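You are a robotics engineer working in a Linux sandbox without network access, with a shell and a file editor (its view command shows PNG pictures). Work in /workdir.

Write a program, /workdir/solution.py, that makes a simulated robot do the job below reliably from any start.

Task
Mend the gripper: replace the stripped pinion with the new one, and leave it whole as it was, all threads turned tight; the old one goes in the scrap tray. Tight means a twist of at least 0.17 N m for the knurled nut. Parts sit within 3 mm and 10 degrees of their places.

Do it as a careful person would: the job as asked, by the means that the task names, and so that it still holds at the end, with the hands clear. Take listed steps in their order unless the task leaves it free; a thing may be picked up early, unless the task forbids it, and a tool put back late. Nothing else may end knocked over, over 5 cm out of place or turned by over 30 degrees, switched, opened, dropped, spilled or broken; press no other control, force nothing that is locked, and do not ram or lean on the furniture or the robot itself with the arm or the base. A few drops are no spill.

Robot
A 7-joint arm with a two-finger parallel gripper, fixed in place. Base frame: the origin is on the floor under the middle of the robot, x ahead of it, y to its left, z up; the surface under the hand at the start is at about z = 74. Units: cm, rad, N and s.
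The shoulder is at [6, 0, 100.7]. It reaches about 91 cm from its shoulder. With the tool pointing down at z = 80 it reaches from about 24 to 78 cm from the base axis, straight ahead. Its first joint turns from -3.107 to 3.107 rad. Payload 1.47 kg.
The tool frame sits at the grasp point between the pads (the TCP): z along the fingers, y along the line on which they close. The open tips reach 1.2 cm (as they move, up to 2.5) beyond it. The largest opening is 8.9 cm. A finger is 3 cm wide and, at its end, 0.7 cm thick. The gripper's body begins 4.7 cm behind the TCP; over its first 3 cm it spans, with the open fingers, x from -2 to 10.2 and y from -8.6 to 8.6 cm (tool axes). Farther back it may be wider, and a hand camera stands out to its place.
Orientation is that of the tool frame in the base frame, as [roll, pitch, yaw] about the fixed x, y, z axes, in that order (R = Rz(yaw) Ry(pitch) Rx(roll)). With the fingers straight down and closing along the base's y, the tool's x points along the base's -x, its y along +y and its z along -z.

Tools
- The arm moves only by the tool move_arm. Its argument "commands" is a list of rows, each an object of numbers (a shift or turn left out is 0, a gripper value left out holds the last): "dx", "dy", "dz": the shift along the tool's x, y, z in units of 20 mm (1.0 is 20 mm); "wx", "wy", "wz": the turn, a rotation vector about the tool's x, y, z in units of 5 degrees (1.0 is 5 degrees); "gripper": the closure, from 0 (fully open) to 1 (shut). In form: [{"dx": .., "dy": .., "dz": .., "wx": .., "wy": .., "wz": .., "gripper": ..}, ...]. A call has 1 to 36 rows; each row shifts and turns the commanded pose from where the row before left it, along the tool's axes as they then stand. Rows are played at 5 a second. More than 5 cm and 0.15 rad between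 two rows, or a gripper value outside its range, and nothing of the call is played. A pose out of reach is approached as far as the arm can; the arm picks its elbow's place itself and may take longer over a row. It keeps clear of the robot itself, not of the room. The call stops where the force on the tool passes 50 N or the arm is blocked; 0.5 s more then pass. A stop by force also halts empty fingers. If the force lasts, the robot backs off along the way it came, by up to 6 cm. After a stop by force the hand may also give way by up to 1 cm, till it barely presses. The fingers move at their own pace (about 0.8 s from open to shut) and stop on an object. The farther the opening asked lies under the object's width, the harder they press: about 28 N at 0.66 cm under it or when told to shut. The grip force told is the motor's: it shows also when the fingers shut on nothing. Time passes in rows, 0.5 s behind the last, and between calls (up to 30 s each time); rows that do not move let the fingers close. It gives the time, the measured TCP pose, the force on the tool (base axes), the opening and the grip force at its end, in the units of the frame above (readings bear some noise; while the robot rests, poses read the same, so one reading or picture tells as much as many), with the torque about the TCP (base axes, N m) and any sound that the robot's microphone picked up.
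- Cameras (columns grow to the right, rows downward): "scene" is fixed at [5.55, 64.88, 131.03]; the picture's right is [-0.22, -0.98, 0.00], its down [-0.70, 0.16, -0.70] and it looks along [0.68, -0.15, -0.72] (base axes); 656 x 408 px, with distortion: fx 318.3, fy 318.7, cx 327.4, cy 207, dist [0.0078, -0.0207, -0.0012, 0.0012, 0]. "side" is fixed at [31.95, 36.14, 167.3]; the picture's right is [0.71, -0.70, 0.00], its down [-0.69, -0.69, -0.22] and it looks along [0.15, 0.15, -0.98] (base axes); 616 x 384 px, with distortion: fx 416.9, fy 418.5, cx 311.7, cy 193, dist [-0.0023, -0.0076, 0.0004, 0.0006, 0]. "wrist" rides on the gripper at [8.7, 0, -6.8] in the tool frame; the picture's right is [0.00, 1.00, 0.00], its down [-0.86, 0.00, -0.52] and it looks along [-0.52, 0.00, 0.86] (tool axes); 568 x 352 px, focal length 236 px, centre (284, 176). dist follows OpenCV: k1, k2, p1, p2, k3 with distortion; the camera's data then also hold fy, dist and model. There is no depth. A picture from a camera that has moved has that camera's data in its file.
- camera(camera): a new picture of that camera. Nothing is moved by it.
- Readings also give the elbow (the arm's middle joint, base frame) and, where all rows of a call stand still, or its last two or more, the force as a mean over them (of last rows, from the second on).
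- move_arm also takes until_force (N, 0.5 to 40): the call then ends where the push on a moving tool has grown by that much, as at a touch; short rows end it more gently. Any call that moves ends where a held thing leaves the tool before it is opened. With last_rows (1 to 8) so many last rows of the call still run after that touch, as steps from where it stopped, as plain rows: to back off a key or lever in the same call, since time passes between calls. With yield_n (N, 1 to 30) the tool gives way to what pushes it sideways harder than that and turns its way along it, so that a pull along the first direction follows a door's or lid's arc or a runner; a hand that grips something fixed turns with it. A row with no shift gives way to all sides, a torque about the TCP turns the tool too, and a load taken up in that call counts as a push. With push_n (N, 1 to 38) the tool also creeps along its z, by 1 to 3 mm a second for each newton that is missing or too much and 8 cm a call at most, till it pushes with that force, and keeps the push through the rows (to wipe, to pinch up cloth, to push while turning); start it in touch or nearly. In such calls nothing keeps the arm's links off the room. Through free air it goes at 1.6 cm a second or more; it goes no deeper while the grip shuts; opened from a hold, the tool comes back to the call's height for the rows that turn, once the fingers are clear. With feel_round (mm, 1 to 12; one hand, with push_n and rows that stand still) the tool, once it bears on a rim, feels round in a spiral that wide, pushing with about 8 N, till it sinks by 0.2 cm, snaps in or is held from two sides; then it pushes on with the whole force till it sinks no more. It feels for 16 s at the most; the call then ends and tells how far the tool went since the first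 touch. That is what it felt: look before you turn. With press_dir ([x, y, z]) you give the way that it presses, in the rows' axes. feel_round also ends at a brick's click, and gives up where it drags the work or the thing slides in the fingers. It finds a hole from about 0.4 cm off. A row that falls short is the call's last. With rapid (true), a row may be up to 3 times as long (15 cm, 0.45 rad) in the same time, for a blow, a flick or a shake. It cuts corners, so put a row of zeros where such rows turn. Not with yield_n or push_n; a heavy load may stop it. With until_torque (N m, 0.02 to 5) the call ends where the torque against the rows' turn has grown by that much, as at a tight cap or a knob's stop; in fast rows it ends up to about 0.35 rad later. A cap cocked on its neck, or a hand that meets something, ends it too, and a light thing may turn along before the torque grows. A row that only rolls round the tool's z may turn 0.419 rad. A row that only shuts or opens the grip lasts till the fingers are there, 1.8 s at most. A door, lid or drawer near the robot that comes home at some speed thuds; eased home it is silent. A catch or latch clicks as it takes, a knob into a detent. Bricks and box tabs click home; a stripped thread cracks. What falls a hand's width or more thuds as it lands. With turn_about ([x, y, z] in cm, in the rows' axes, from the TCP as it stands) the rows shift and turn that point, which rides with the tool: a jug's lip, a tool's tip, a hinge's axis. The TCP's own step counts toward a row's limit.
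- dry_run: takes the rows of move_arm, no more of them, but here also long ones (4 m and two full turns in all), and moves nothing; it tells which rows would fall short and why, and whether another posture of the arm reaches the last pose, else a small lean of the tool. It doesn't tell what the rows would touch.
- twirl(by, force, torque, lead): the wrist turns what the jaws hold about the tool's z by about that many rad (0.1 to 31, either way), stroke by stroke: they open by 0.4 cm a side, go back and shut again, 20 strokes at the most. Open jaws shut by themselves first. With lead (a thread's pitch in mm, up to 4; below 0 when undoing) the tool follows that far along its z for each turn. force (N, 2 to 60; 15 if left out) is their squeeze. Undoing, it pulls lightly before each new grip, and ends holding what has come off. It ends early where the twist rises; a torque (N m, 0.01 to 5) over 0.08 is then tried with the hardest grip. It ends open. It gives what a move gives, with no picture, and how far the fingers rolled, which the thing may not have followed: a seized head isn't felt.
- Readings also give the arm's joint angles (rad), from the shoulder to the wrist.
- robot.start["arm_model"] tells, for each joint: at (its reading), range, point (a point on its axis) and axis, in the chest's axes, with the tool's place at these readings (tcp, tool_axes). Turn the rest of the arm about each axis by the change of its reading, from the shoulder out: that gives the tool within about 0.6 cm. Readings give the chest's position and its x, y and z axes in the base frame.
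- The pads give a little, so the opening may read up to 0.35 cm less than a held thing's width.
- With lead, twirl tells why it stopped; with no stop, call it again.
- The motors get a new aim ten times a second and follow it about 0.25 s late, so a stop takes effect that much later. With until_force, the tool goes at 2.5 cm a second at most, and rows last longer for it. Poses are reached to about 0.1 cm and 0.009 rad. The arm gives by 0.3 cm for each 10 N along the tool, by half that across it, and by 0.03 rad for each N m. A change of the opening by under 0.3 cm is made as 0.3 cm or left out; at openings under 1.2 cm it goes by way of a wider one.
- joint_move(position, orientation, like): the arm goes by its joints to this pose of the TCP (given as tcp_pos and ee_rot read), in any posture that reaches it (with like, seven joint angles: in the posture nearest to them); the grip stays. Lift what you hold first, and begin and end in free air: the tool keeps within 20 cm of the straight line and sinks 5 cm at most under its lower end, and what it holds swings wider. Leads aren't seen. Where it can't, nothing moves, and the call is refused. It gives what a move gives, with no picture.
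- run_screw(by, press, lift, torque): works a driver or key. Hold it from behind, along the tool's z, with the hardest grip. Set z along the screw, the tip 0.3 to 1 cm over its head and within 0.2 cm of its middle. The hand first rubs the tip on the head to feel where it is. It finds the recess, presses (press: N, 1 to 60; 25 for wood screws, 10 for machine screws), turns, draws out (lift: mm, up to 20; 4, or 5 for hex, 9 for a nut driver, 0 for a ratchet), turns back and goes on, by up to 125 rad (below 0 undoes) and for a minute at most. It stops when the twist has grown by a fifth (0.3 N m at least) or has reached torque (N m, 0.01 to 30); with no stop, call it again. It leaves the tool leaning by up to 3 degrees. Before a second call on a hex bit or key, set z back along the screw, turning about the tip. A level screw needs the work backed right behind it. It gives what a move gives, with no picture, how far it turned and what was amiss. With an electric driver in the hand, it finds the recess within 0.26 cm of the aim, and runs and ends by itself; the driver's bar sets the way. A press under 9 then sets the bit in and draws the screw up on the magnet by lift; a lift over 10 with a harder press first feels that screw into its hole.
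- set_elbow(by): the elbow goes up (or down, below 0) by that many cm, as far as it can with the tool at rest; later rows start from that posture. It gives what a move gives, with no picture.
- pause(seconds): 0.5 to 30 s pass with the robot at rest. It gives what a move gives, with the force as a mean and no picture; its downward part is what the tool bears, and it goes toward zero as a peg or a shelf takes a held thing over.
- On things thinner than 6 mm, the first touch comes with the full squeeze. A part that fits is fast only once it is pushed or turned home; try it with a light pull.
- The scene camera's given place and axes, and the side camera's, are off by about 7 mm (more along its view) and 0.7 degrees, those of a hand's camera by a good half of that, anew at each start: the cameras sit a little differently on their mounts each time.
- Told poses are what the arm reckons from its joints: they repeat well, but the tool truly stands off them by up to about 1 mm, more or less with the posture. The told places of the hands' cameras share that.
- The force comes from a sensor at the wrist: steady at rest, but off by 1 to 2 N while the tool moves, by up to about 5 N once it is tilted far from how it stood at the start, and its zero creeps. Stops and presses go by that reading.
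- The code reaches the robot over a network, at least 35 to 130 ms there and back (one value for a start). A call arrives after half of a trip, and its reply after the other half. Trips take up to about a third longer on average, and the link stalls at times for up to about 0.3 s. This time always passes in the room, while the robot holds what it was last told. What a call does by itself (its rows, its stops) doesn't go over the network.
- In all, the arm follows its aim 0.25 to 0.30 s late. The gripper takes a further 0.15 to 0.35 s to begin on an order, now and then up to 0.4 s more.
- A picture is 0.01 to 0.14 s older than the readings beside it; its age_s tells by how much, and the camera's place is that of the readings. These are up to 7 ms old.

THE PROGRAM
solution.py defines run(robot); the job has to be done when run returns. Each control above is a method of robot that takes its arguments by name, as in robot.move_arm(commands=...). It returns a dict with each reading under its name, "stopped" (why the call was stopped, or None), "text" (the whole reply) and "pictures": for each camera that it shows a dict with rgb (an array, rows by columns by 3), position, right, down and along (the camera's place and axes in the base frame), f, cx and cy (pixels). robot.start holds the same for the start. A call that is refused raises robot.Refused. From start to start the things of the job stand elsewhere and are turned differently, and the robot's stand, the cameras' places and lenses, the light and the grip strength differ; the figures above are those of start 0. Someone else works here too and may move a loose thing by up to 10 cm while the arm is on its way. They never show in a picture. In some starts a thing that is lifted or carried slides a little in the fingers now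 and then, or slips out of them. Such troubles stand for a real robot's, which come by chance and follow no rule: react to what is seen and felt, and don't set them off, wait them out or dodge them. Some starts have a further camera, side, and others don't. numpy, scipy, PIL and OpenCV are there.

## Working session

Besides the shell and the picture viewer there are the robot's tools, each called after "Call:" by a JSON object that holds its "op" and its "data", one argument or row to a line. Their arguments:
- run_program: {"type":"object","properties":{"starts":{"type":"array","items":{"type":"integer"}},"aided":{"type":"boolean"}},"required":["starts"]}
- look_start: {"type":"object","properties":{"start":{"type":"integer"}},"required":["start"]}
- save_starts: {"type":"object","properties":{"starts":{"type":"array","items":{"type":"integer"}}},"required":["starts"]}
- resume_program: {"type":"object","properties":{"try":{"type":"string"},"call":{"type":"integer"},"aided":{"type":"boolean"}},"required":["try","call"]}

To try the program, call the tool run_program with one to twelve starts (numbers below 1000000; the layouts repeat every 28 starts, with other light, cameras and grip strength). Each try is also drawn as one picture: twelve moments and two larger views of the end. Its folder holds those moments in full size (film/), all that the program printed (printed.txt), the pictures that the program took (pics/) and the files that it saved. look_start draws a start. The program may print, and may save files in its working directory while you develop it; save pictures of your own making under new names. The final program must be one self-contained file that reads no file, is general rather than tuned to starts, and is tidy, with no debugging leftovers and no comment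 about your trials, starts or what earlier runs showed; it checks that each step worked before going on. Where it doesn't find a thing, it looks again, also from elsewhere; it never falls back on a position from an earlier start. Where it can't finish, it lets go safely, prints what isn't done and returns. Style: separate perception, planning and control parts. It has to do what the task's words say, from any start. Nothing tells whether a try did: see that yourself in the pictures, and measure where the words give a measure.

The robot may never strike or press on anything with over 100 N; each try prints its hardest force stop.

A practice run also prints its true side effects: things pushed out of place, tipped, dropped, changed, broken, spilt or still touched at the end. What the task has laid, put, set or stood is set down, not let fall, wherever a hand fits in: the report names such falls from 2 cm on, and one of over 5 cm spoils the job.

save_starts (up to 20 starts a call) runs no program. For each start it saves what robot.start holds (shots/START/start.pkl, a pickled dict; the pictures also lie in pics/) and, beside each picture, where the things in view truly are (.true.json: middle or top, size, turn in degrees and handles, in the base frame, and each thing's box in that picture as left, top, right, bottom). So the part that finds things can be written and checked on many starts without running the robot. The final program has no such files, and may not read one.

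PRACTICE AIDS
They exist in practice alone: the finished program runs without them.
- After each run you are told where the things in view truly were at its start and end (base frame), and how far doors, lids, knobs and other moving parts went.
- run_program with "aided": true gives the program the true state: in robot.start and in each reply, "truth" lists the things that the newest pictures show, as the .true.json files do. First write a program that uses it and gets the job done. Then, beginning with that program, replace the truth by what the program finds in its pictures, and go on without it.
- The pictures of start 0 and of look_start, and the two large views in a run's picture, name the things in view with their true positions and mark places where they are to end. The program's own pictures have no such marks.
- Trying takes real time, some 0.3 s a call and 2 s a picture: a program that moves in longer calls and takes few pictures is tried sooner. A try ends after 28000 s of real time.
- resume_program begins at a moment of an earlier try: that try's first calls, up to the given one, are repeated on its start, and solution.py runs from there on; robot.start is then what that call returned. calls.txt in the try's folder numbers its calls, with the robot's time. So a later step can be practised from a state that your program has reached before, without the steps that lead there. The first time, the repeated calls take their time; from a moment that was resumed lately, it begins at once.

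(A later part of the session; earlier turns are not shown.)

```bash
cd /workdir; ls; ls dev; wc -l dev/p*.py; cat dev/build.sh; cat dev/x3.py; cat dev/tail.py
```

```text
dev
pics
runs
shots
solution.py
start0
v
at.py
build.sh
cal.pkl
ctl_a.py
ctl_b.py
data.py
e1.py
e2.py
e3.py
e4.py
e5.py
e6.py
e7.py
e8.py
e9.py
ed.py
ide.py
idt.py
ins.py
job_a.py
job_b.py
lg.py
lib0.py
lib1.py
mont.py
nuts.pkl
old
p0_head.py
p1_parts.py
p2_view.py
p3_fit.py
p4_find.py
p5_plan.py
p6_ctl.py
p7_job.py
pl.py
qs.py
redo.py
rp.py
sheet.py
sol020.py
sol021.py
t1.py
t10.py
t11.py
t12.py
t13.py
t2.py
t20.py
t21.py
t22.py
t23.py
t24.py
t25.py
t26.py
t27.py
t28.py
t29.py
t3.py
t4.py
t5.py
t6.py
t7.py
t8.py
t9.py
tail.py
u1.py
u10.py
u2.py
u3.py
u4.py
u5.py
u6.py
u7.py
u8.py
u9.py
v1
vw.py
x1.py
x2.py
x3.py
  145 dev/p0_head.py
  118 dev/p1_parts.py
  102 dev/p2_view.py
  136 dev/p3_fit.py
  236 dev/p4_find.py
  236 dev/p5_plan.py
  124 dev/p6_ctl.py
  438 dev/p7_job.py
   28 dev/pl.py
 1563 total
#!/bin/bash
# build.sh [extra files...] ; no argument = final file
cd /workdir/dev; cat p0_head.py p1_parts.py p2_view.py p3_fit.py p4_find.py p5_plan.py p6_ctl.py p7_job.py "$@" > ../solution.py; python3 -c "import ast;ast.parse(open('../solution.py').read())"; wc -l ../solution.py

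# ---- drop episodes (development only)
_print0 = print
def print(*a): _log('PRINT', *a)
def _truth_of(s, item, near):
    L = [x for x in _P[0].truth or [] if x['name'] == _NAMES.get(item.part.name, item.part.name) and 'centre' in x]
    if item.part is NUT:
        twin = [n for n in s.scene.nuts if n is not item][0]
        L = [t for t in L if twin.lost or np.linalg.norm(t['centre'] - twin.pose(0.75 * UP)) > 1.2]
    if not L: return '?'
    t = min(L, key=lambda t: apart(t['centre'], near))
    return f"{s.scene.body.pose.inverse()(t['centre']).round(1).tolist()} {t['tilt']}"
def _episode(s, item, rng, put):
    h, arm = s.handler, s.arm
    def drop(item):
        body = s.scene.body.pose
        while True:
            place = body([rng.uniform(-9, 9), rng.uniform(-8, 8), 0]) if rng.random() < 0.6 else body([rng.uniform(-6, 6), rng.uniform(-2, 2), 0])
            if apart(place, arm.reach.shoulder) > 42: break
        h.travel(arm.reach.pose(at(place, s.scene.table + CARRY), rng.uniform(-1.8, 1.8), rng.uniform(0.05, 0.35) if not item.part.oblong else 0.1))
        arm._play([closure(arm.opening + 1.5), row(), row(), row(), row(1.5 * UP), row(), closure(0)])
        try: h.check_held()
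        except Setback: pass
        arm.go(arm.reach.pose(arm.pose.p, arm.swing), WIDEST); arm.look()
    s.move(item, drop); n = len(_P[0].calls); state = _truth_of(s, item, item.pose.p); _log('DROP', item.part.name, state); k = len(_LOG)
    try:
        s.move(item, put); arm.look(); out = 'ok ' + _truth_of(s, item, item.pose.p); ok = True
    except (Hopeless, Setback) as e:
        out = f'FAILED {e}'; ok = False
    _log('EPISODE', f'{n}-{len(_P[0].calls)} {item.part.name[:3]} {state} ->', out[:30], [l.split('again: ')[1][:28] for l in _LOG[k:] if 'again: ' in l] or '')
    if not ok:
        if h.held: h.let_go()
        item.lost = True; h.recover()
    return ok
def _run(robot):
    arm = Arm(robot); s = Repair(arm); sc, h = s.scene, s.handler; rng = np.random.default_rng(int(abs(sc.body.pose.p[0]) * 1e4) + SALT)
    for item, count in ((sc.nuts[0], PLAN[0]), (sc.nuts[1], PLAN[0]), (sc.cover, PLAN[1]), (sc.old_pinion, PLAN[2]), (sc.new_pinion, PLAN[3])):
        put = s.scrap if item is sc.old_pinion else h.park
        if not count: s.move(item, put)
        for _ in range(count):
            if len(robot.calls) > 800: return
            if not _episode(s, item, rng, put):
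                if item is sc.cover: return
                break
SALT = 1; PLAN = (3, 0, 0, 2)


# ---- development only
import pickle, traceback, time, builtins
np.set_printoptions(precision=2, suppress=True, linewidth=250)
_LOG = []; _P = [None]
def _log(*a): _LOG.append(f'[{len(_P[0].calls)} {_P[0].clock:.0f}] ' + ' '.join(str(x) for x in a))
def print(*a):
    _log('PRINT', *a)
    if not str(a[0]).startswith('Done') or 'screw the second' in a[0]: builtins.print(f'[{len(_P[0].calls)}]', *a)
def _ps(p): return f'{p.p} yaw {np.degrees(p.yaw):.1f} lean {np.degrees(p.lean):.1f}'
_NAMES = {'new pinion': 'pinion', 'cover': 'gripper cover'}
def _tru(part, pose):
    L = [t for t in _P[0].truth or [] if t['name'] == _NAMES.get(part.name, part.name) and 'centre' in t]
    if not L or part is BODY: return ''
    c = pose(part.height / 2 * UP); t = min(L, key=lambda t: np.linalg.norm(t['centre'] - c))
    return f"| true-est {t['centre'] - c} yaw {t['yaw']} tilt {t['tilt']}"
class _Proxy:
    def __init__(s, robot): s._r = robot; s.start = robot.start; s.Refused = robot.Refused; s.calls = []; s.clock = 0; s.truth = None
    def __getattr__(s, name):
        def call(**kw):
            r = getattr(s._r, name)(**kw); s.calls.append((name, kw, r)); s.clock = r.get('clock', s.clock); s.truth = r.get('truth', s.truth)
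            if name != 'camera':
                o = {k: v for k, v in kw.items() if k != 'commands'}
                _log('   ', name, len(kw.get('commands', [])), o or '', r['tcp_pos'], 'q7', r['joint angles'][6], 'F', r['contact_force'], 'T', r['torque'][2], 'w', r['gripper_width'], r.get('fingers rolled', ''), (r['stopped'] or '')[:60], 'SHORT' if 'short' in r['text'] else '', [l for l in r['text'].split('\n') if 'sound' in l or 'hear' in l] or '')
            return r
        return call
def _hook(owner, name, say):
    f = getattr(owner, name) if owner else globals()[name]
    def g(*a, **k):
        r = f(*a, **k); say(r, *a, **k); return r
    setattr(owner, name, g) if owner else globals().__setitem__(name, g)
_Q = []
_hook(None, 'fit_edges', lambda r, *a, **k: _Q.append(f'e{r[1]:.2f}'))
_hook(None, 'fit_shape', lambda r, *a, **k: _Q.append(f's{r[1]:.2f}'))
def _q(): s = ' '.join(_Q[-14:]); _Q.clear(); return s
_hook(Scene, 'track', lambda r, s, v, it: _log('track', it.part.name, r, _ps(it.pose), _q(), _tru(it.part, it.pose)))
_hook(Scene, 'identify', lambda r, s, v, it, g: _log('identify', it.part.name, r, 'place', g, _ps(it.pose), _q(), _tru(it.part, it.pose)))
_hook(Scene, 'guesses', lambda r, s, v, it: _log('guesses', it.part.name, [g.p for g in r], _q(), _tru(it.part, r[0] if r else it.pose)))
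_hook(None, 'find_held', lambda r, v, part, p: _log('held', part.name, r[1], 'd', v.hand.axes.T @ (r[0].p - p.p), _ps(r[0]), _q(), _tru(part, r[0])))
_hook(None, 'calibrate', lambda r, *a: _log('calibrate', r[0].p, _ps(r[1]), round(r[2], 2)))
_hook(Survey, '_touch', lambda r, *a: _log('touch', r))
_hook(Arm, 'feel_for_hole', lambda r, *a: print('felt'))
_hook(Arm, 'rock', lambda r, *a: print('rocked'))
def _settled(r, a, t):
    _log('settled', 'tip err (hand axes)', np.round(a.pose.axes.T @ (t(-3 * UP) - a.pose(-3 * UP)), 3).tolist(), 'target foot', np.round(t(-3 * UP), 3).tolist(), 'yaw', round(float(t.yaw), 4))
_hook(Arm, 'settle', _settled)
_hook(Handler, 'let_go', lambda r, h: None)
_let_go = Handler.let_go
def _lg(h):
    _log('letgo', h.held.part.name, 'foot', np.round(h.arm.pose(-3 * UP), 3).tolist(), 'yaw', round(float(h.arm.pose.yaw), 4)); _let_go(h)
Handler.let_go = _lg
_IDS = []
_ident = Scene.identify
def _id(s, views, item, place):
    cams = [(i, c[2]) for i, c in enumerate(_P[0].calls) if c[0] == 'camera'][-len(views):]
    names = {n: getattr(s, n) for n in ('body', 'cover', 'old_pinion', 'new_pinion', 'tray')} | {'n0': s.nuts[0], 'n1': s.nuts[1]}
    m = views[0].hand.inverse() @ views[0].camera
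    _IDS.append(dict(call=len(_P[0].calls), shots=[(r['pictures']['wrist'], v.hand.p, v.hand.axes, _P[0].calls[i - 1][2]['gripper_width']) for (i, r), v in zip(cams, views)], mount=(m.p, m.axes), table=s.table,
                     things={n: (t.pose.p, t.pose.axes, t.lost) for n, t in names.items()}, item=[n for n, t in names.items() if t is item][0], place=place,
                     truth=[t for i, r in cams for t in r.get('truth', []) if t['name'] == _NAMES.get(item.part.name, item.part.name)]))
    return _ident(s, views, item, place)
Scene.identify = _id
_run = run
def run(robot):
    p = _P[0] = _Proxy(robot)
    try: _run(p)
    except Exception: print(traceback.format_exc()[-900:])
    finally:
        pickle.dump((p.start, p.calls), open('rec.pkl', 'wb')); pickle.dump(_IDS, open('ids.pkl', 'wb')); open('log.txt', 'w').write('\n'.join(_LOG) + '\n')
```

```bash
cd /workdir/dev; cat p0_head.py p1_parts.py p2_view.py p3_fit.py
```

```text
"""Replace the stripped pinion of a rack-and-pinion gripper.

Sections: geometry, perception, planning, control, and the job itself.
Lengths are in cm, angles in rad, forces in N; places are in the base frame.
"""
from copy import copy
from dataclasses import dataclass

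import cv2
import numpy as np
from scipy.optimize import least_squares
from scipy.spatial.transform import Rotation

# ============================================================== geometry

UP = np.array([0.0, 0.0, 1.0])
FLAT = np.array([1.0, 1.0, 0.0])
ZERO = np.zeros(3)


def wrap(angle, period=2 * np.pi):
    return (angle + period / 2) % period - period / 2


def along(angle):
    return np.array([np.cos(angle), np.sin(angle), 0.0])


def at(point, z):
    return np.array([point[0], point[1], z], float)


def apart(a, b):
    """Horizontal distance."""
    return np.linalg.norm((np.asarray(a) - b)[..., :2], axis=-1)


def spin(vector):
    return Rotation.from_rotvec(vector).as_matrix()


def turn_of(axes):
    return Rotation.from_matrix(axes).as_rotvec()


def tilt_to(direction):
    """The shortest turn that takes the vertical to a direction."""
    axis = np.cross(UP, direction)
    size = np.linalg.norm(axis)
    return axis / size * np.arctan2(size, direction[2]) if size > 1e-9 else ZERO


@dataclass
class Pose:
    p: np.ndarray
    axes: np.ndarray

    @staticmethod
    def level(p, yaw=0.0):
        return Pose(np.array(p, float), spin(yaw * UP))

    def __call__(self, points):
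        return np.asarray(points, float) @ self.axes.T + self.p

    def __matmul__(self, other):
        return Pose(self(other.p), self.axes @ other.axes)

    def inverse(self):
        return Pose(-self.axes.T @ self.p, self.axes.T)

    def nudged(self, change):
        """Shifted by change[:3] and turned about its own origin by change[3:]."""
        return Pose(self.p + change[:3], spin(change[3:]) @ self.axes)

    def shifted(self, shift):
        return Pose(self.p + shift, self.axes)

    def turned(self, angle):
        """Turned about its own z."""
        return Pose(self.p, self.axes @ spin(angle * UP))

    @property
    def tilt(self):
        return tilt_to(self.axes[:, 2])

    @property
    def yaw(self):
        x = spin(-self.tilt) @ self.axes[:, 0]
        return np.arctan2(x[1], x[0])

    @property
    def lean(self):
        return np.arccos(np.clip(self.axes[2, 2], -1, 1))


def circle(radius, z, count=32):
    return np.array([radius * along(a) + z * UP for a in np.arange(count) * 2 * np.pi / count])


def rectangle(length, width, z):
    return np.array([[x * length / 2, y * width / 2, z] for x, y in ((1, -1), (1, 1), (-1, 1), (-1, -1))])


def prism(outline, height):
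    return np.vstack([outline, outline + height * UP])


def block(xs, ys, zs):
    return np.array([[x, y, z] for x in xs for y in ys for z in zs], float)


def rim(outline, spacing, corner=0.0):
    """Short segments along a closed, anticlockwise outline, leaving out its corners."""
    segments = []
    for a, b in zip(outline, np.roll(outline, -1, 0)):
        length = np.linalg.norm(b - a)
        way = (b - a) / length
        count = max(1, round((length - 2 * corner) / spacing))
        for s in corner + (np.arange(count) + 0.5) * (length - 2 * corner) / count:
            segments.append([a + way * s, a + way * (s + 0.01)])
    return np.array(segments)


def disc(radius):
    """A round kernel; the radius is in cells."""
    return cv2.getStructuringElement(cv2.MORPH_ELLIPSE, (2 * round(radius) + 1,) * 2)


class Grid:
    """Square cells on the level plane through a place."""

    CELL = 0.4

    def __init__(self, centre, half_width):
        count = round(half_width / self.CELL)
        x, y = np.meshgrid(*[np.arange(-count, count + 1) * self.CELL] * 2)
        self.places = centre + np.dstack([x, y, 0 * x])
        self.shape = x.shape

    def cells(self, points):
        """Columns and rows."""
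        return np.rint((points - self.places[0, 0])[..., :2] / self.CELL).astype(np.int32)

    def footprint(self, points):
        return cv2.fillConvexPoly(np.zeros(self.shape, np.uint8), cv2.convexHull(self.cells(points)), 1)


# ------------------------------------------------------------- the parts
# A part's own frame has its origin in the middle of its foot and z along its axis.
# The body's frame is that of the cover when it lies in place.

TABLE_Z = 74.0      # roughly; a touch measures it
BODY_TOP = 4.3      # over the table
PINION_SEAT = np.array([0.0, 0.0, -1.1])
NUT_SEATS = [np.array([5.6, 0.0, 0.4]), np.array([-5.6, 0.0, 0.4])]
STUD_LENGTH = 1.4   # over a nut's seat
THREAD_LENGTH = 0.6  # from a tight nut to a loose one
THREAD_PITCH = 0.1
TRAY_FLOOR = 0.4
TEETH = 12


@dataclass
class Edge:
    """An outline, as anticlockwise segments, across which a channel of a picture steps."""
    segments: np.ndarray
    channel: str
    step: float             # least step from outside to inside, with its sign
    wall: float = 0.0       # depth of the wall that hangs from it, if that counts as inside


@dataclass
class Part:
    name: str
    colour: str
    solids: list            # convex point sets that make up its shape
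    edges: list
    radius: float
    height: float
    period: float = 0.0     # turn after which it looks the same; 0 if round
    grip_width: float = 0.0
    grip_height: float = 0.0  # of the TCP over its foot
    stances: tuple = ()     # how far its axis leans in the ways that it may come to rest
    likeness: float = 0.68  # least overlap of its silhouette with its colour in close views

    @property
    def points(self):
        return np.vstack(self.solids)

    @property
    def middle(self):
        return min(0.9, self.height) * UP

    @property
    def oblong(self):
        return self.period == np.pi


def pinion(name, colour, likeness):
    tooth = np.array([[1.1, -0.17, 0], [1.4, -0.12, 0], [1.67, -0.06, 0],
                      [1.67, 0.06, 0], [1.4, 0.12, 0], [1.1, 0.17, 0]])
    teeth = [prism(Pose.level(ZERO, k * 2 * np.pi / TEETH)(tooth), 1.05) for k in range(TEETH)]
    return Part(name, colour, teeth + [prism(circle(1.18, 0), 1.05), prism(circle(0.77, 0), 3.0)],
                [Edge(rim(circle(0.75, 3.0, 12), 1), 'lightness', 0.08),
                 Edge(rim(circle(0.33, 3.0, 20), 1), 'lightness', -0.08)],
                radius=1.7, height=3.0, period=2 * np.pi / TEETH, grip_width=1.6, grip_height=3.8,
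                stances=(0.0, 0.4, 0.8, np.pi / 2, 2.0, np.pi), likeness=likeness)


NEW_PINION = pinion('new pinion', 'brass', 0.68)
OLD_PINION = pinion('stripped pinion', 'cream', 0.57)
NUT = Part('knurled nut', 'black', [prism(circle(1.2, 0.5), 1.0), prism(circle(0.65, 0), 0.5)],
           [Edge(rim(circle(1.17, 1.5), 1), 'brightness', -0.1, wall=1.0),
            Edge(rim(circle(0.36, 1.5, 8), 1), 'brightness', -0.03)],
           radius=1.2, height=1.5, grip_width=2.4, grip_height=2.75,
           stances=(0.0, 0.75, np.pi / 2, 2.4, np.pi), likeness=0.71)
COVER = Part('cover', 'blue', [prism(rectangle(13.2, 6.8, 0), 0.4), prism(circle(1.4, 0), 1.8)],
             [Edge(rim(rectangle(13.2, 6.8, 0.4), 0.3, 0.5), 'blueness', 0.12),
              Edge(rim(circle(0.85, 1.83, 24), 1), 'blueness', -0.08)],
             radius=7.4, height=1.8, period=np.pi, grip_width=2.8, grip_height=3.1, stances=(0.0,))
TRAY = Part('scrap tray', 'red', [prism(rectangle(12, 10, 0), 2.8)], [], radius=7.8, height=2.8, period=np.pi)
TRAY_WALLS = [block(xs, ys, (0, TRAY.height)) for side in (1, -1)
              for xs, ys in (((-6, 6), (side * 4.4, side * 5)), ((side * 5.4, side * 6), (-5, 5)))]
BODY = Part('gripper body', 'metal', [prism(rectangle(13.2, 6.8, -0.4), 0.4)],
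            [Edge(rim(rectangle(13.2, 6.8, 0), 0.25, 0.2), 'lightness', 0.1)], radius=10, height=0.0, period=np.pi)
HOUSING = block((-6.6, 6.6), (-3.4, 3.4), (-3.7, 0))
BASE_PLATE = block((-8, 8), (-5, 5), (-BODY_TOP, -3.7))
JAWS = [block((side * 2.6, side * 4.4), (-9.2, -3.4), (-3.5, -0.1)) for side in (1, -1)]
FITTINGS = [block((-2, 2), (3.4, 4.8), (-3.7, 0)), block((-7.9, 7.9), (1.2, 2.2), (-2.6, -1.6)),
            *(prism(circle(0.3, 0, 8) + seat, STUD_LENGTH) for seat in NUT_SEATS)]
STUD_TIP = Edge(rim(circle(0.3, STUD_LENGTH - THREAD_LENGTH - 0.2, 24), 1), 'blueness', -0.12)   # over a loose nut's foot


# -------------------------------------------------------------- the hand
# The hand's frame is the tool's turned over, so that z is up when the fingers point down.

TURNED_OVER = np.diag([1.0, -1.0, -1.0])
WIDEST = 8.9


def finger_reach(opening):
    """How far the finger tips stand beyond the TCP."""
    return np.sqrt(5.5 ** 2 - (opening / 2 - 0.9) ** 2) - 3.01


def finger_solids(opening):
    """The fingers and their links."""
    inner, tip = opening / 2, -finger_reach(opening)
    sections = [[(inner, tip), (inner + 0.7, tip), (inner + 0.7, tip + 5.5), (inner, tip + 5.5)],
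                [(inner + 0.4, tip + 2.0), (inner + 1.1, tip + 2.0), (inner + 1.1, tip + 6), (inner + 0.4, tip + 6)],
                [(inner + 0.6, tip + 4.2), (inner + 1.8, tip + 4.2), (6.5, 7.0), (0.6, 7.0)]]
    return [np.array([[x, side * y, z] for x in (-1.5, 1.5) for y, z in section])
            for section in sections for side in (-1, 1)]


def hand_points(opening):
    """Points on the outside of the fingers, the palm, the camera and the wrist."""
    inner, tip = opening / 2, -finger_reach(opening)
    fingers = [[x, side * (inner + y), tip + z] for x in (-1.5, 0, 1.5) for side in (-1, 1)
               for y, z in ((0, 0), (0.7, 0), (1.1, 2.0), (1.8, 4.2))]
    palm = [[x, y, 4.7] for x in (-2, 0, 2, 4) for y in np.linspace(-inner - 4.2, inner + 4.2, 7)]
    camera = [[x, y, z] for x, z in ((6, 4.7), (8, 4.7), (10.2, 4.7), (12, 6.8), (12, 10)) for y in (-3, -1, 1, 3)]
    return np.vstack([fingers, palm, camera] + [circle(4.5, z, 12) for z in range(9, 28, 3)])


# ============================================================ perception

def ramp(value, low, high):
    return np.clip((value - low) / (high - low), 0, 1)


def told_camera(picture):
    axes = np.column_stack([picture['right'], picture['down'], picture['along']])
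    return Pose(np.array(picture['position'], float), Rotation.from_matrix(axes).as_matrix())


class View:
    """A picture with the pose of its camera; for the wrist camera also that of the hand."""

    def __init__(self, picture, hand=None, mount=None, opening=None):
        self.focal = np.array([picture['f'], picture.get('fy', picture['f'])])
        self.centre = np.array([picture['cx'], picture['cy']])
        rgb = np.asarray(picture['rgb'], np.float32)
        if picture.get('dist') is not None:
            lens = np.array([[self.focal[0], 0, self.centre[0]], [0, self.focal[1], self.centre[1]], [0, 0, 1]])
            rgb = cv2.undistort(rgb, lens, np.array(picture['dist'], float))
        self.rgb = cv2.GaussianBlur(rgb, (0, 0), 0.7)
        self.shape = self.rgb.shape[:2]
        self.hand = hand
        self.camera = told_camera(picture) if hand is None else hand @ mount
        self.hidden = np.zeros(self.shape, bool) if hand is None else self.covered(finger_solids(opening), hand)
        self.maps = self._colour_maps()

    def _colour_maps(self):
        """How much each pixel looks like each material, and channels for finding edges."""
        red, green, blue = np.moveaxis(self.rgb + 6, 2, 0)
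        warm, cool = np.log(red / green), np.log(blue / green)
        greenish = (warm < -0.1) & (warm > -0.4) & (cool < -0.02) & (cool > -0.35) & (green > 50)
        mat_warm, mat_cool, level = -0.21, -0.13, 135.0
        if greenish.mean() > 0.02:
            mat_warm, mat_cool, level = (np.median(c[greenish]) for c in (warm, cool, green))
        warm, cool = warm - mat_warm, cool - mat_cool
        off_mat = np.hypot(warm, cool)
        shade, blueness = green / level, (blue - red) / level
        greenness = shade * (1 - 2.6 * (warm + cool))
        bright = np.maximum(np.maximum(red, green), blue) / level
        return {
            'mat': ((off_mat < 0.1) & (green > 0.4 * level)).astype(np.float32),
            'blue': ramp(cool - warm, 0.4, 0.9),
            'brass': ramp(warm - cool, 0.2, 0.75) * ramp(warm, 0.9, 0.7),
            'red': ramp(warm + 0.8 * cool, 0.45, 0.85) * ramp(warm, 0.4, 0.7),
            'black': ramp(greenness, 0.38, 0.26) * ramp(blueness, 0.36, 0.22) * ramp(shade, 0.7, 0.55)
            * ramp(warm - cool, 0.6, 0.4),
            'cream': ramp(warm - cool, 0.11, 0.19) * ramp(warm, 0.08, 0.18) * ramp(warm, 0.7, 0.55)
            * ramp(cool, -0.45, -0.3) * ramp(bright, 0.25, 0.4),
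            'metal': ramp(warm, 0.06, 0.14) * ramp(warm, 0.45, 0.35) * ramp(cool, 0, 0.08) * ramp(bright, 0.7, 0.9),
            'blueness': blueness,
            'lightness': red / level,
            'brightness': bright,
        }

    def project(self, points, camera=None):
        local = (camera or self.camera).inverse()(points)
        return self.centre + self.focal * local[..., :2] / np.maximum(local[..., 2:], 0.5)

    def sees(self, pixels):
        u, v = np.moveaxis(np.rint(pixels).astype(int), -1, 0)
        inside = (u > 2) & (v > 2) & (u < self.shape[1] - 3) & (v < self.shape[0] - 3)
        return inside & ~self.hidden[np.where(inside, v, 0), np.where(inside, u, 0)]

    def sample(self, name, pixels):
        grid = np.asarray(pixels, np.float32).reshape(-1, pixels.shape[-2], 2)
        values = cv2.remap(self.maps[name], grid, None, cv2.INTER_LINEAR, borderMode=cv2.BORDER_REPLICATE)
        return values.reshape(pixels.shape[:-1])

    def colour_at(self, name, places):
        """A colour map at some places, and whether each of them is in sight."""
        pixels = self.project(places)
        return self.sample(name, pixels), self.sees(pixels)

    def silhouette(self, solids, pose, box, fine=4):
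        """How much of each pixel of a box (left, top, right, bottom) some solids cover."""
        size = (box[2] - box[0], box[3] - box[1])
        canvas = np.zeros((size[1] * fine, size[0] * fine), np.uint8)
        corners = (self.project(pose(np.vstack(solids))) - box[:2] + 0.5) * fine - 0.5
        corners = np.rint(np.clip(corners, -8000, 8000) * 16).astype(np.int32)
        for points in np.split(corners, np.cumsum([len(s) for s in solids])[:-1]):
            cv2.fillConvexPoly(canvas, cv2.convexHull(points), 255, shift=4)
        return cv2.resize(canvas, size, interpolation=cv2.INTER_AREA) / np.float32(255)

    def covered(self, solids, pose, margin=2):
        """The pixels of some solids, and those within a margin of them."""
        inside = self.silhouette(solids, pose, np.array([0, 0, *self.shape[::-1]]), fine=1)
        return cv2.dilate(inside, disc(margin)) > 0

    def without(self, pixels):
        view = copy(self)
        view.hidden = self.hidden | pixels
        return view

    def box_round(self, solids, pose, margin):
        pixels = self.project(pose(np.vstack(solids)))
        limit = np.array(self.shape[::-1])
        low = np.clip(pixels.min(0) - margin, 0, limit - 2)
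        return np.concatenate([low, np.clip(pixels.max(0) + margin, low + 2, limit)]).astype(int)


# ------------------------------------------------- fitting models to views

def freedoms(shifts=(), turns=()):
    """The ways in which a fit may move a pose; a vector's length is how far that is likely."""
    return np.array([[*s, 0, 0, 0] for s in shifts] + [[0, 0, 0, *t] for t in turns], float).T


SLIDE = freedoms([(3, 0, 0), (0, 3, 0)])
SLIDE_AND_TURN = freedoms([(3, 0, 0), (0, 3, 0)], [(0, 0, 1)])
SHIFT = freedoms(2 * np.eye(3))
SHIFT_AND_TURN = freedoms(2 * np.eye(3), [(0, 0, 1)])
ANY_WAY = freedoms(2 * np.eye(3), 0.5 * np.eye(3))


class EdgeMatch:
    """Where a view shows the points of an edge, looked for near where a pose puts them."""

    def __init__(self, view, edge, pose, reach):
        segments = edge.segments.copy()
        outward = np.cross(segments[:, 1] - segments[:, 0], UP)
        facing = np.sum((pose.inverse()(view.camera.p) - segments[:, 0]) * outward, 1) > 0
        segments[facing, :, 2] -= edge.wall
        pixels = view.project(pose(segments))
        way = pixels[:, 1] - pixels[:, 0]
        normals = way[:, ::-1] * [-1, 1] / np.maximum(np.linalg.norm(way, axis=1, keepdims=True), 1e-9)
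        offsets = np.arange(-reach - 1.5, reach + 1.6, 0.5)
        profiles = view.sample(edge.channel, pixels[:, :1] + offsets[:, None] * normals[:, None])
        steps = (profiles[:, :-4] - profiles[:, 4:]) / edge.step
        peak = steps[:, 1:-1].argmax(1) + 1
        before, top, after = (steps[np.arange(len(peak)), peak + k] for k in (-1, 0, 1))
        offset = offsets[2:-2][peak] + 0.25 * (before - after) / np.minimum(before - 2 * top + after, -1e-6)
        found = pixels[:, 0] + offset[:, None] * normals
        visible = view.sees(pixels[:, 0])
        good = visible & (top > 1) & (top >= before) & (top >= after)
        good[good] = view.sees(found[good])
        self.view, self.visible = view, visible.sum()
        self.points, self.found, self.normals = segments[good, 0], found[good], normals[good]

    def errors(self, pose, camera=None):
        return np.sum((self.view.project(pose(self.points), camera) - self.found) * self.normals, 1)


def agreement(matches, pose):
    """The share of the visible edge points that lie where the pose puts them."""
    close = sum(np.sum(np.abs(m.errors(pose)) < 1.0) for m in matches)
    return close / max(sum(m.visible for m in matches), 12)


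def fit_edges(views, edges, pose, ways, reaches=(6, 3, 1.5)):
    """The pose at which some edges fall on those in the views, and how well they do."""
    x = np.zeros(ways.shape[1])
    for reach in reaches:
        matches = [EdgeMatch(v, e, pose.nudged(ways @ x), reach) for v in views for e in edges]

        def residuals(x):
            moved = pose.nudged(ways @ x)
            return np.concatenate([m.errors(moved) for m in matches] + [0.5 * x])

        x = least_squares(residuals, x, loss='cauchy', f_scale=0.25 * reach).x
    pose = pose.nudged(ways @ x)
    return pose, agreement(matches, pose)


class ShapeMatch:
    """A part's silhouette against the patch of its colour in a view."""

    def __init__(self, view, part, pose):
        self.view, self.part = view, part
        self.box = box = view.box_round(part.solids, pose, 9)
        window = np.s_[box[1]:box[3], box[0]:box[2]]
        self.visible = (~view.hidden[window]).astype(np.float32)
        self.seen = view.maps[part.colour][window] * self.visible
        self.fine = 4 if self.seen.size < 20000 else 2

    def drawn(self, pose):
        covered = self.view.silhouette(self.part.solids, pose, self.box, self.fine)
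        return cv2.GaussianBlur(covered, (0, 0), 0.7) * self.visible

    def errors(self, pose, blur):
        return cv2.GaussianBlur(self.drawn(pose) - self.seen, (0, 0), blur).ravel()

    def lacking(self, pose):
        """The share of the silhouette that is in sight but has another colour."""
        whole = self.view.silhouette(self.part.solids, pose, self.box, self.fine).sum()
        return np.maximum(self.drawn(pose) - self.seen, 0).sum() / max(whole, 10)

    def overlap(self, pose):
        drawn = self.drawn(pose)
        return np.minimum(drawn, self.seen).sum() / max(np.maximum(drawn, self.seen).sum(), 10)


def fit_shape(views, part, pose, ways, blurs=(2.5, 1.0)):
    """The pose at which a part's silhouette covers its colour in the views, and how well it does."""
    x = np.zeros(ways.shape[1])
    probes = np.diag(0.03 / np.linalg.norm(ways, axis=0))
    for blur in blurs:
        matches = [ShapeMatch(v, part, pose.nudged(ways @ x)) for v in views]

        def residuals(x):
            moved = pose.nudged(ways @ x)
            return np.concatenate([m.errors(moved, blur) for m in matches] + [0.7 * x])

        def slopes(x):
            return np.column_stack([(residuals(x + d) - residuals(x - d)) / (2 * d.sum()) for d in probes])

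        x = least_squares(residuals, x, slopes, max_nfev=8, xtol=1e-3, ftol=1e-3).x
    pose = pose.nudged(ways @ x)
    return pose, float(np.mean([m.overlap(pose) for m in matches]))


def best_phase(view, part, pose):
    """The turn about its own axis at which a part's silhouette fits best."""
    match = ShapeMatch(view, part, pose)
    return max((pose.turned(a) for a in np.arange(-4, 4) * part.period / 8), key=match.overlap)


def calibrate(views, mount, cover):
    """The wrist camera's true mount and the cover's pose, from views of the cover in many poses of the hand."""
    ways = freedoms([(0.5, 0, 0), (0, 0.5, 0), (0, 0, 0.5)], 0.01 * np.eye(3))
    x = np.zeros(9)

    def unpack(x):
        return mount.nudged(ways @ x[:6]), cover.nudged(SLIDE_AND_TURN @ x[6:])

    def residuals(x):
        mounted, pose = unpack(x)
        return np.concatenate([m.errors(pose, m.view.hand @ mounted) for m in matches] + [x])

    for reach in (14, 8, 4, 2, 1.5):
        matches = [EdgeMatch(v, e, unpack(x)[1], reach) for v in views for e in COVER.edges]
        x = least_squares(residuals, x, loss='cauchy', f_scale=0.25 * reach).x
        for view in views:
            view.camera = view.hand @ unpack(x)[0]
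    return *unpack(x), agreement(matches, unpack(x)[1])
```

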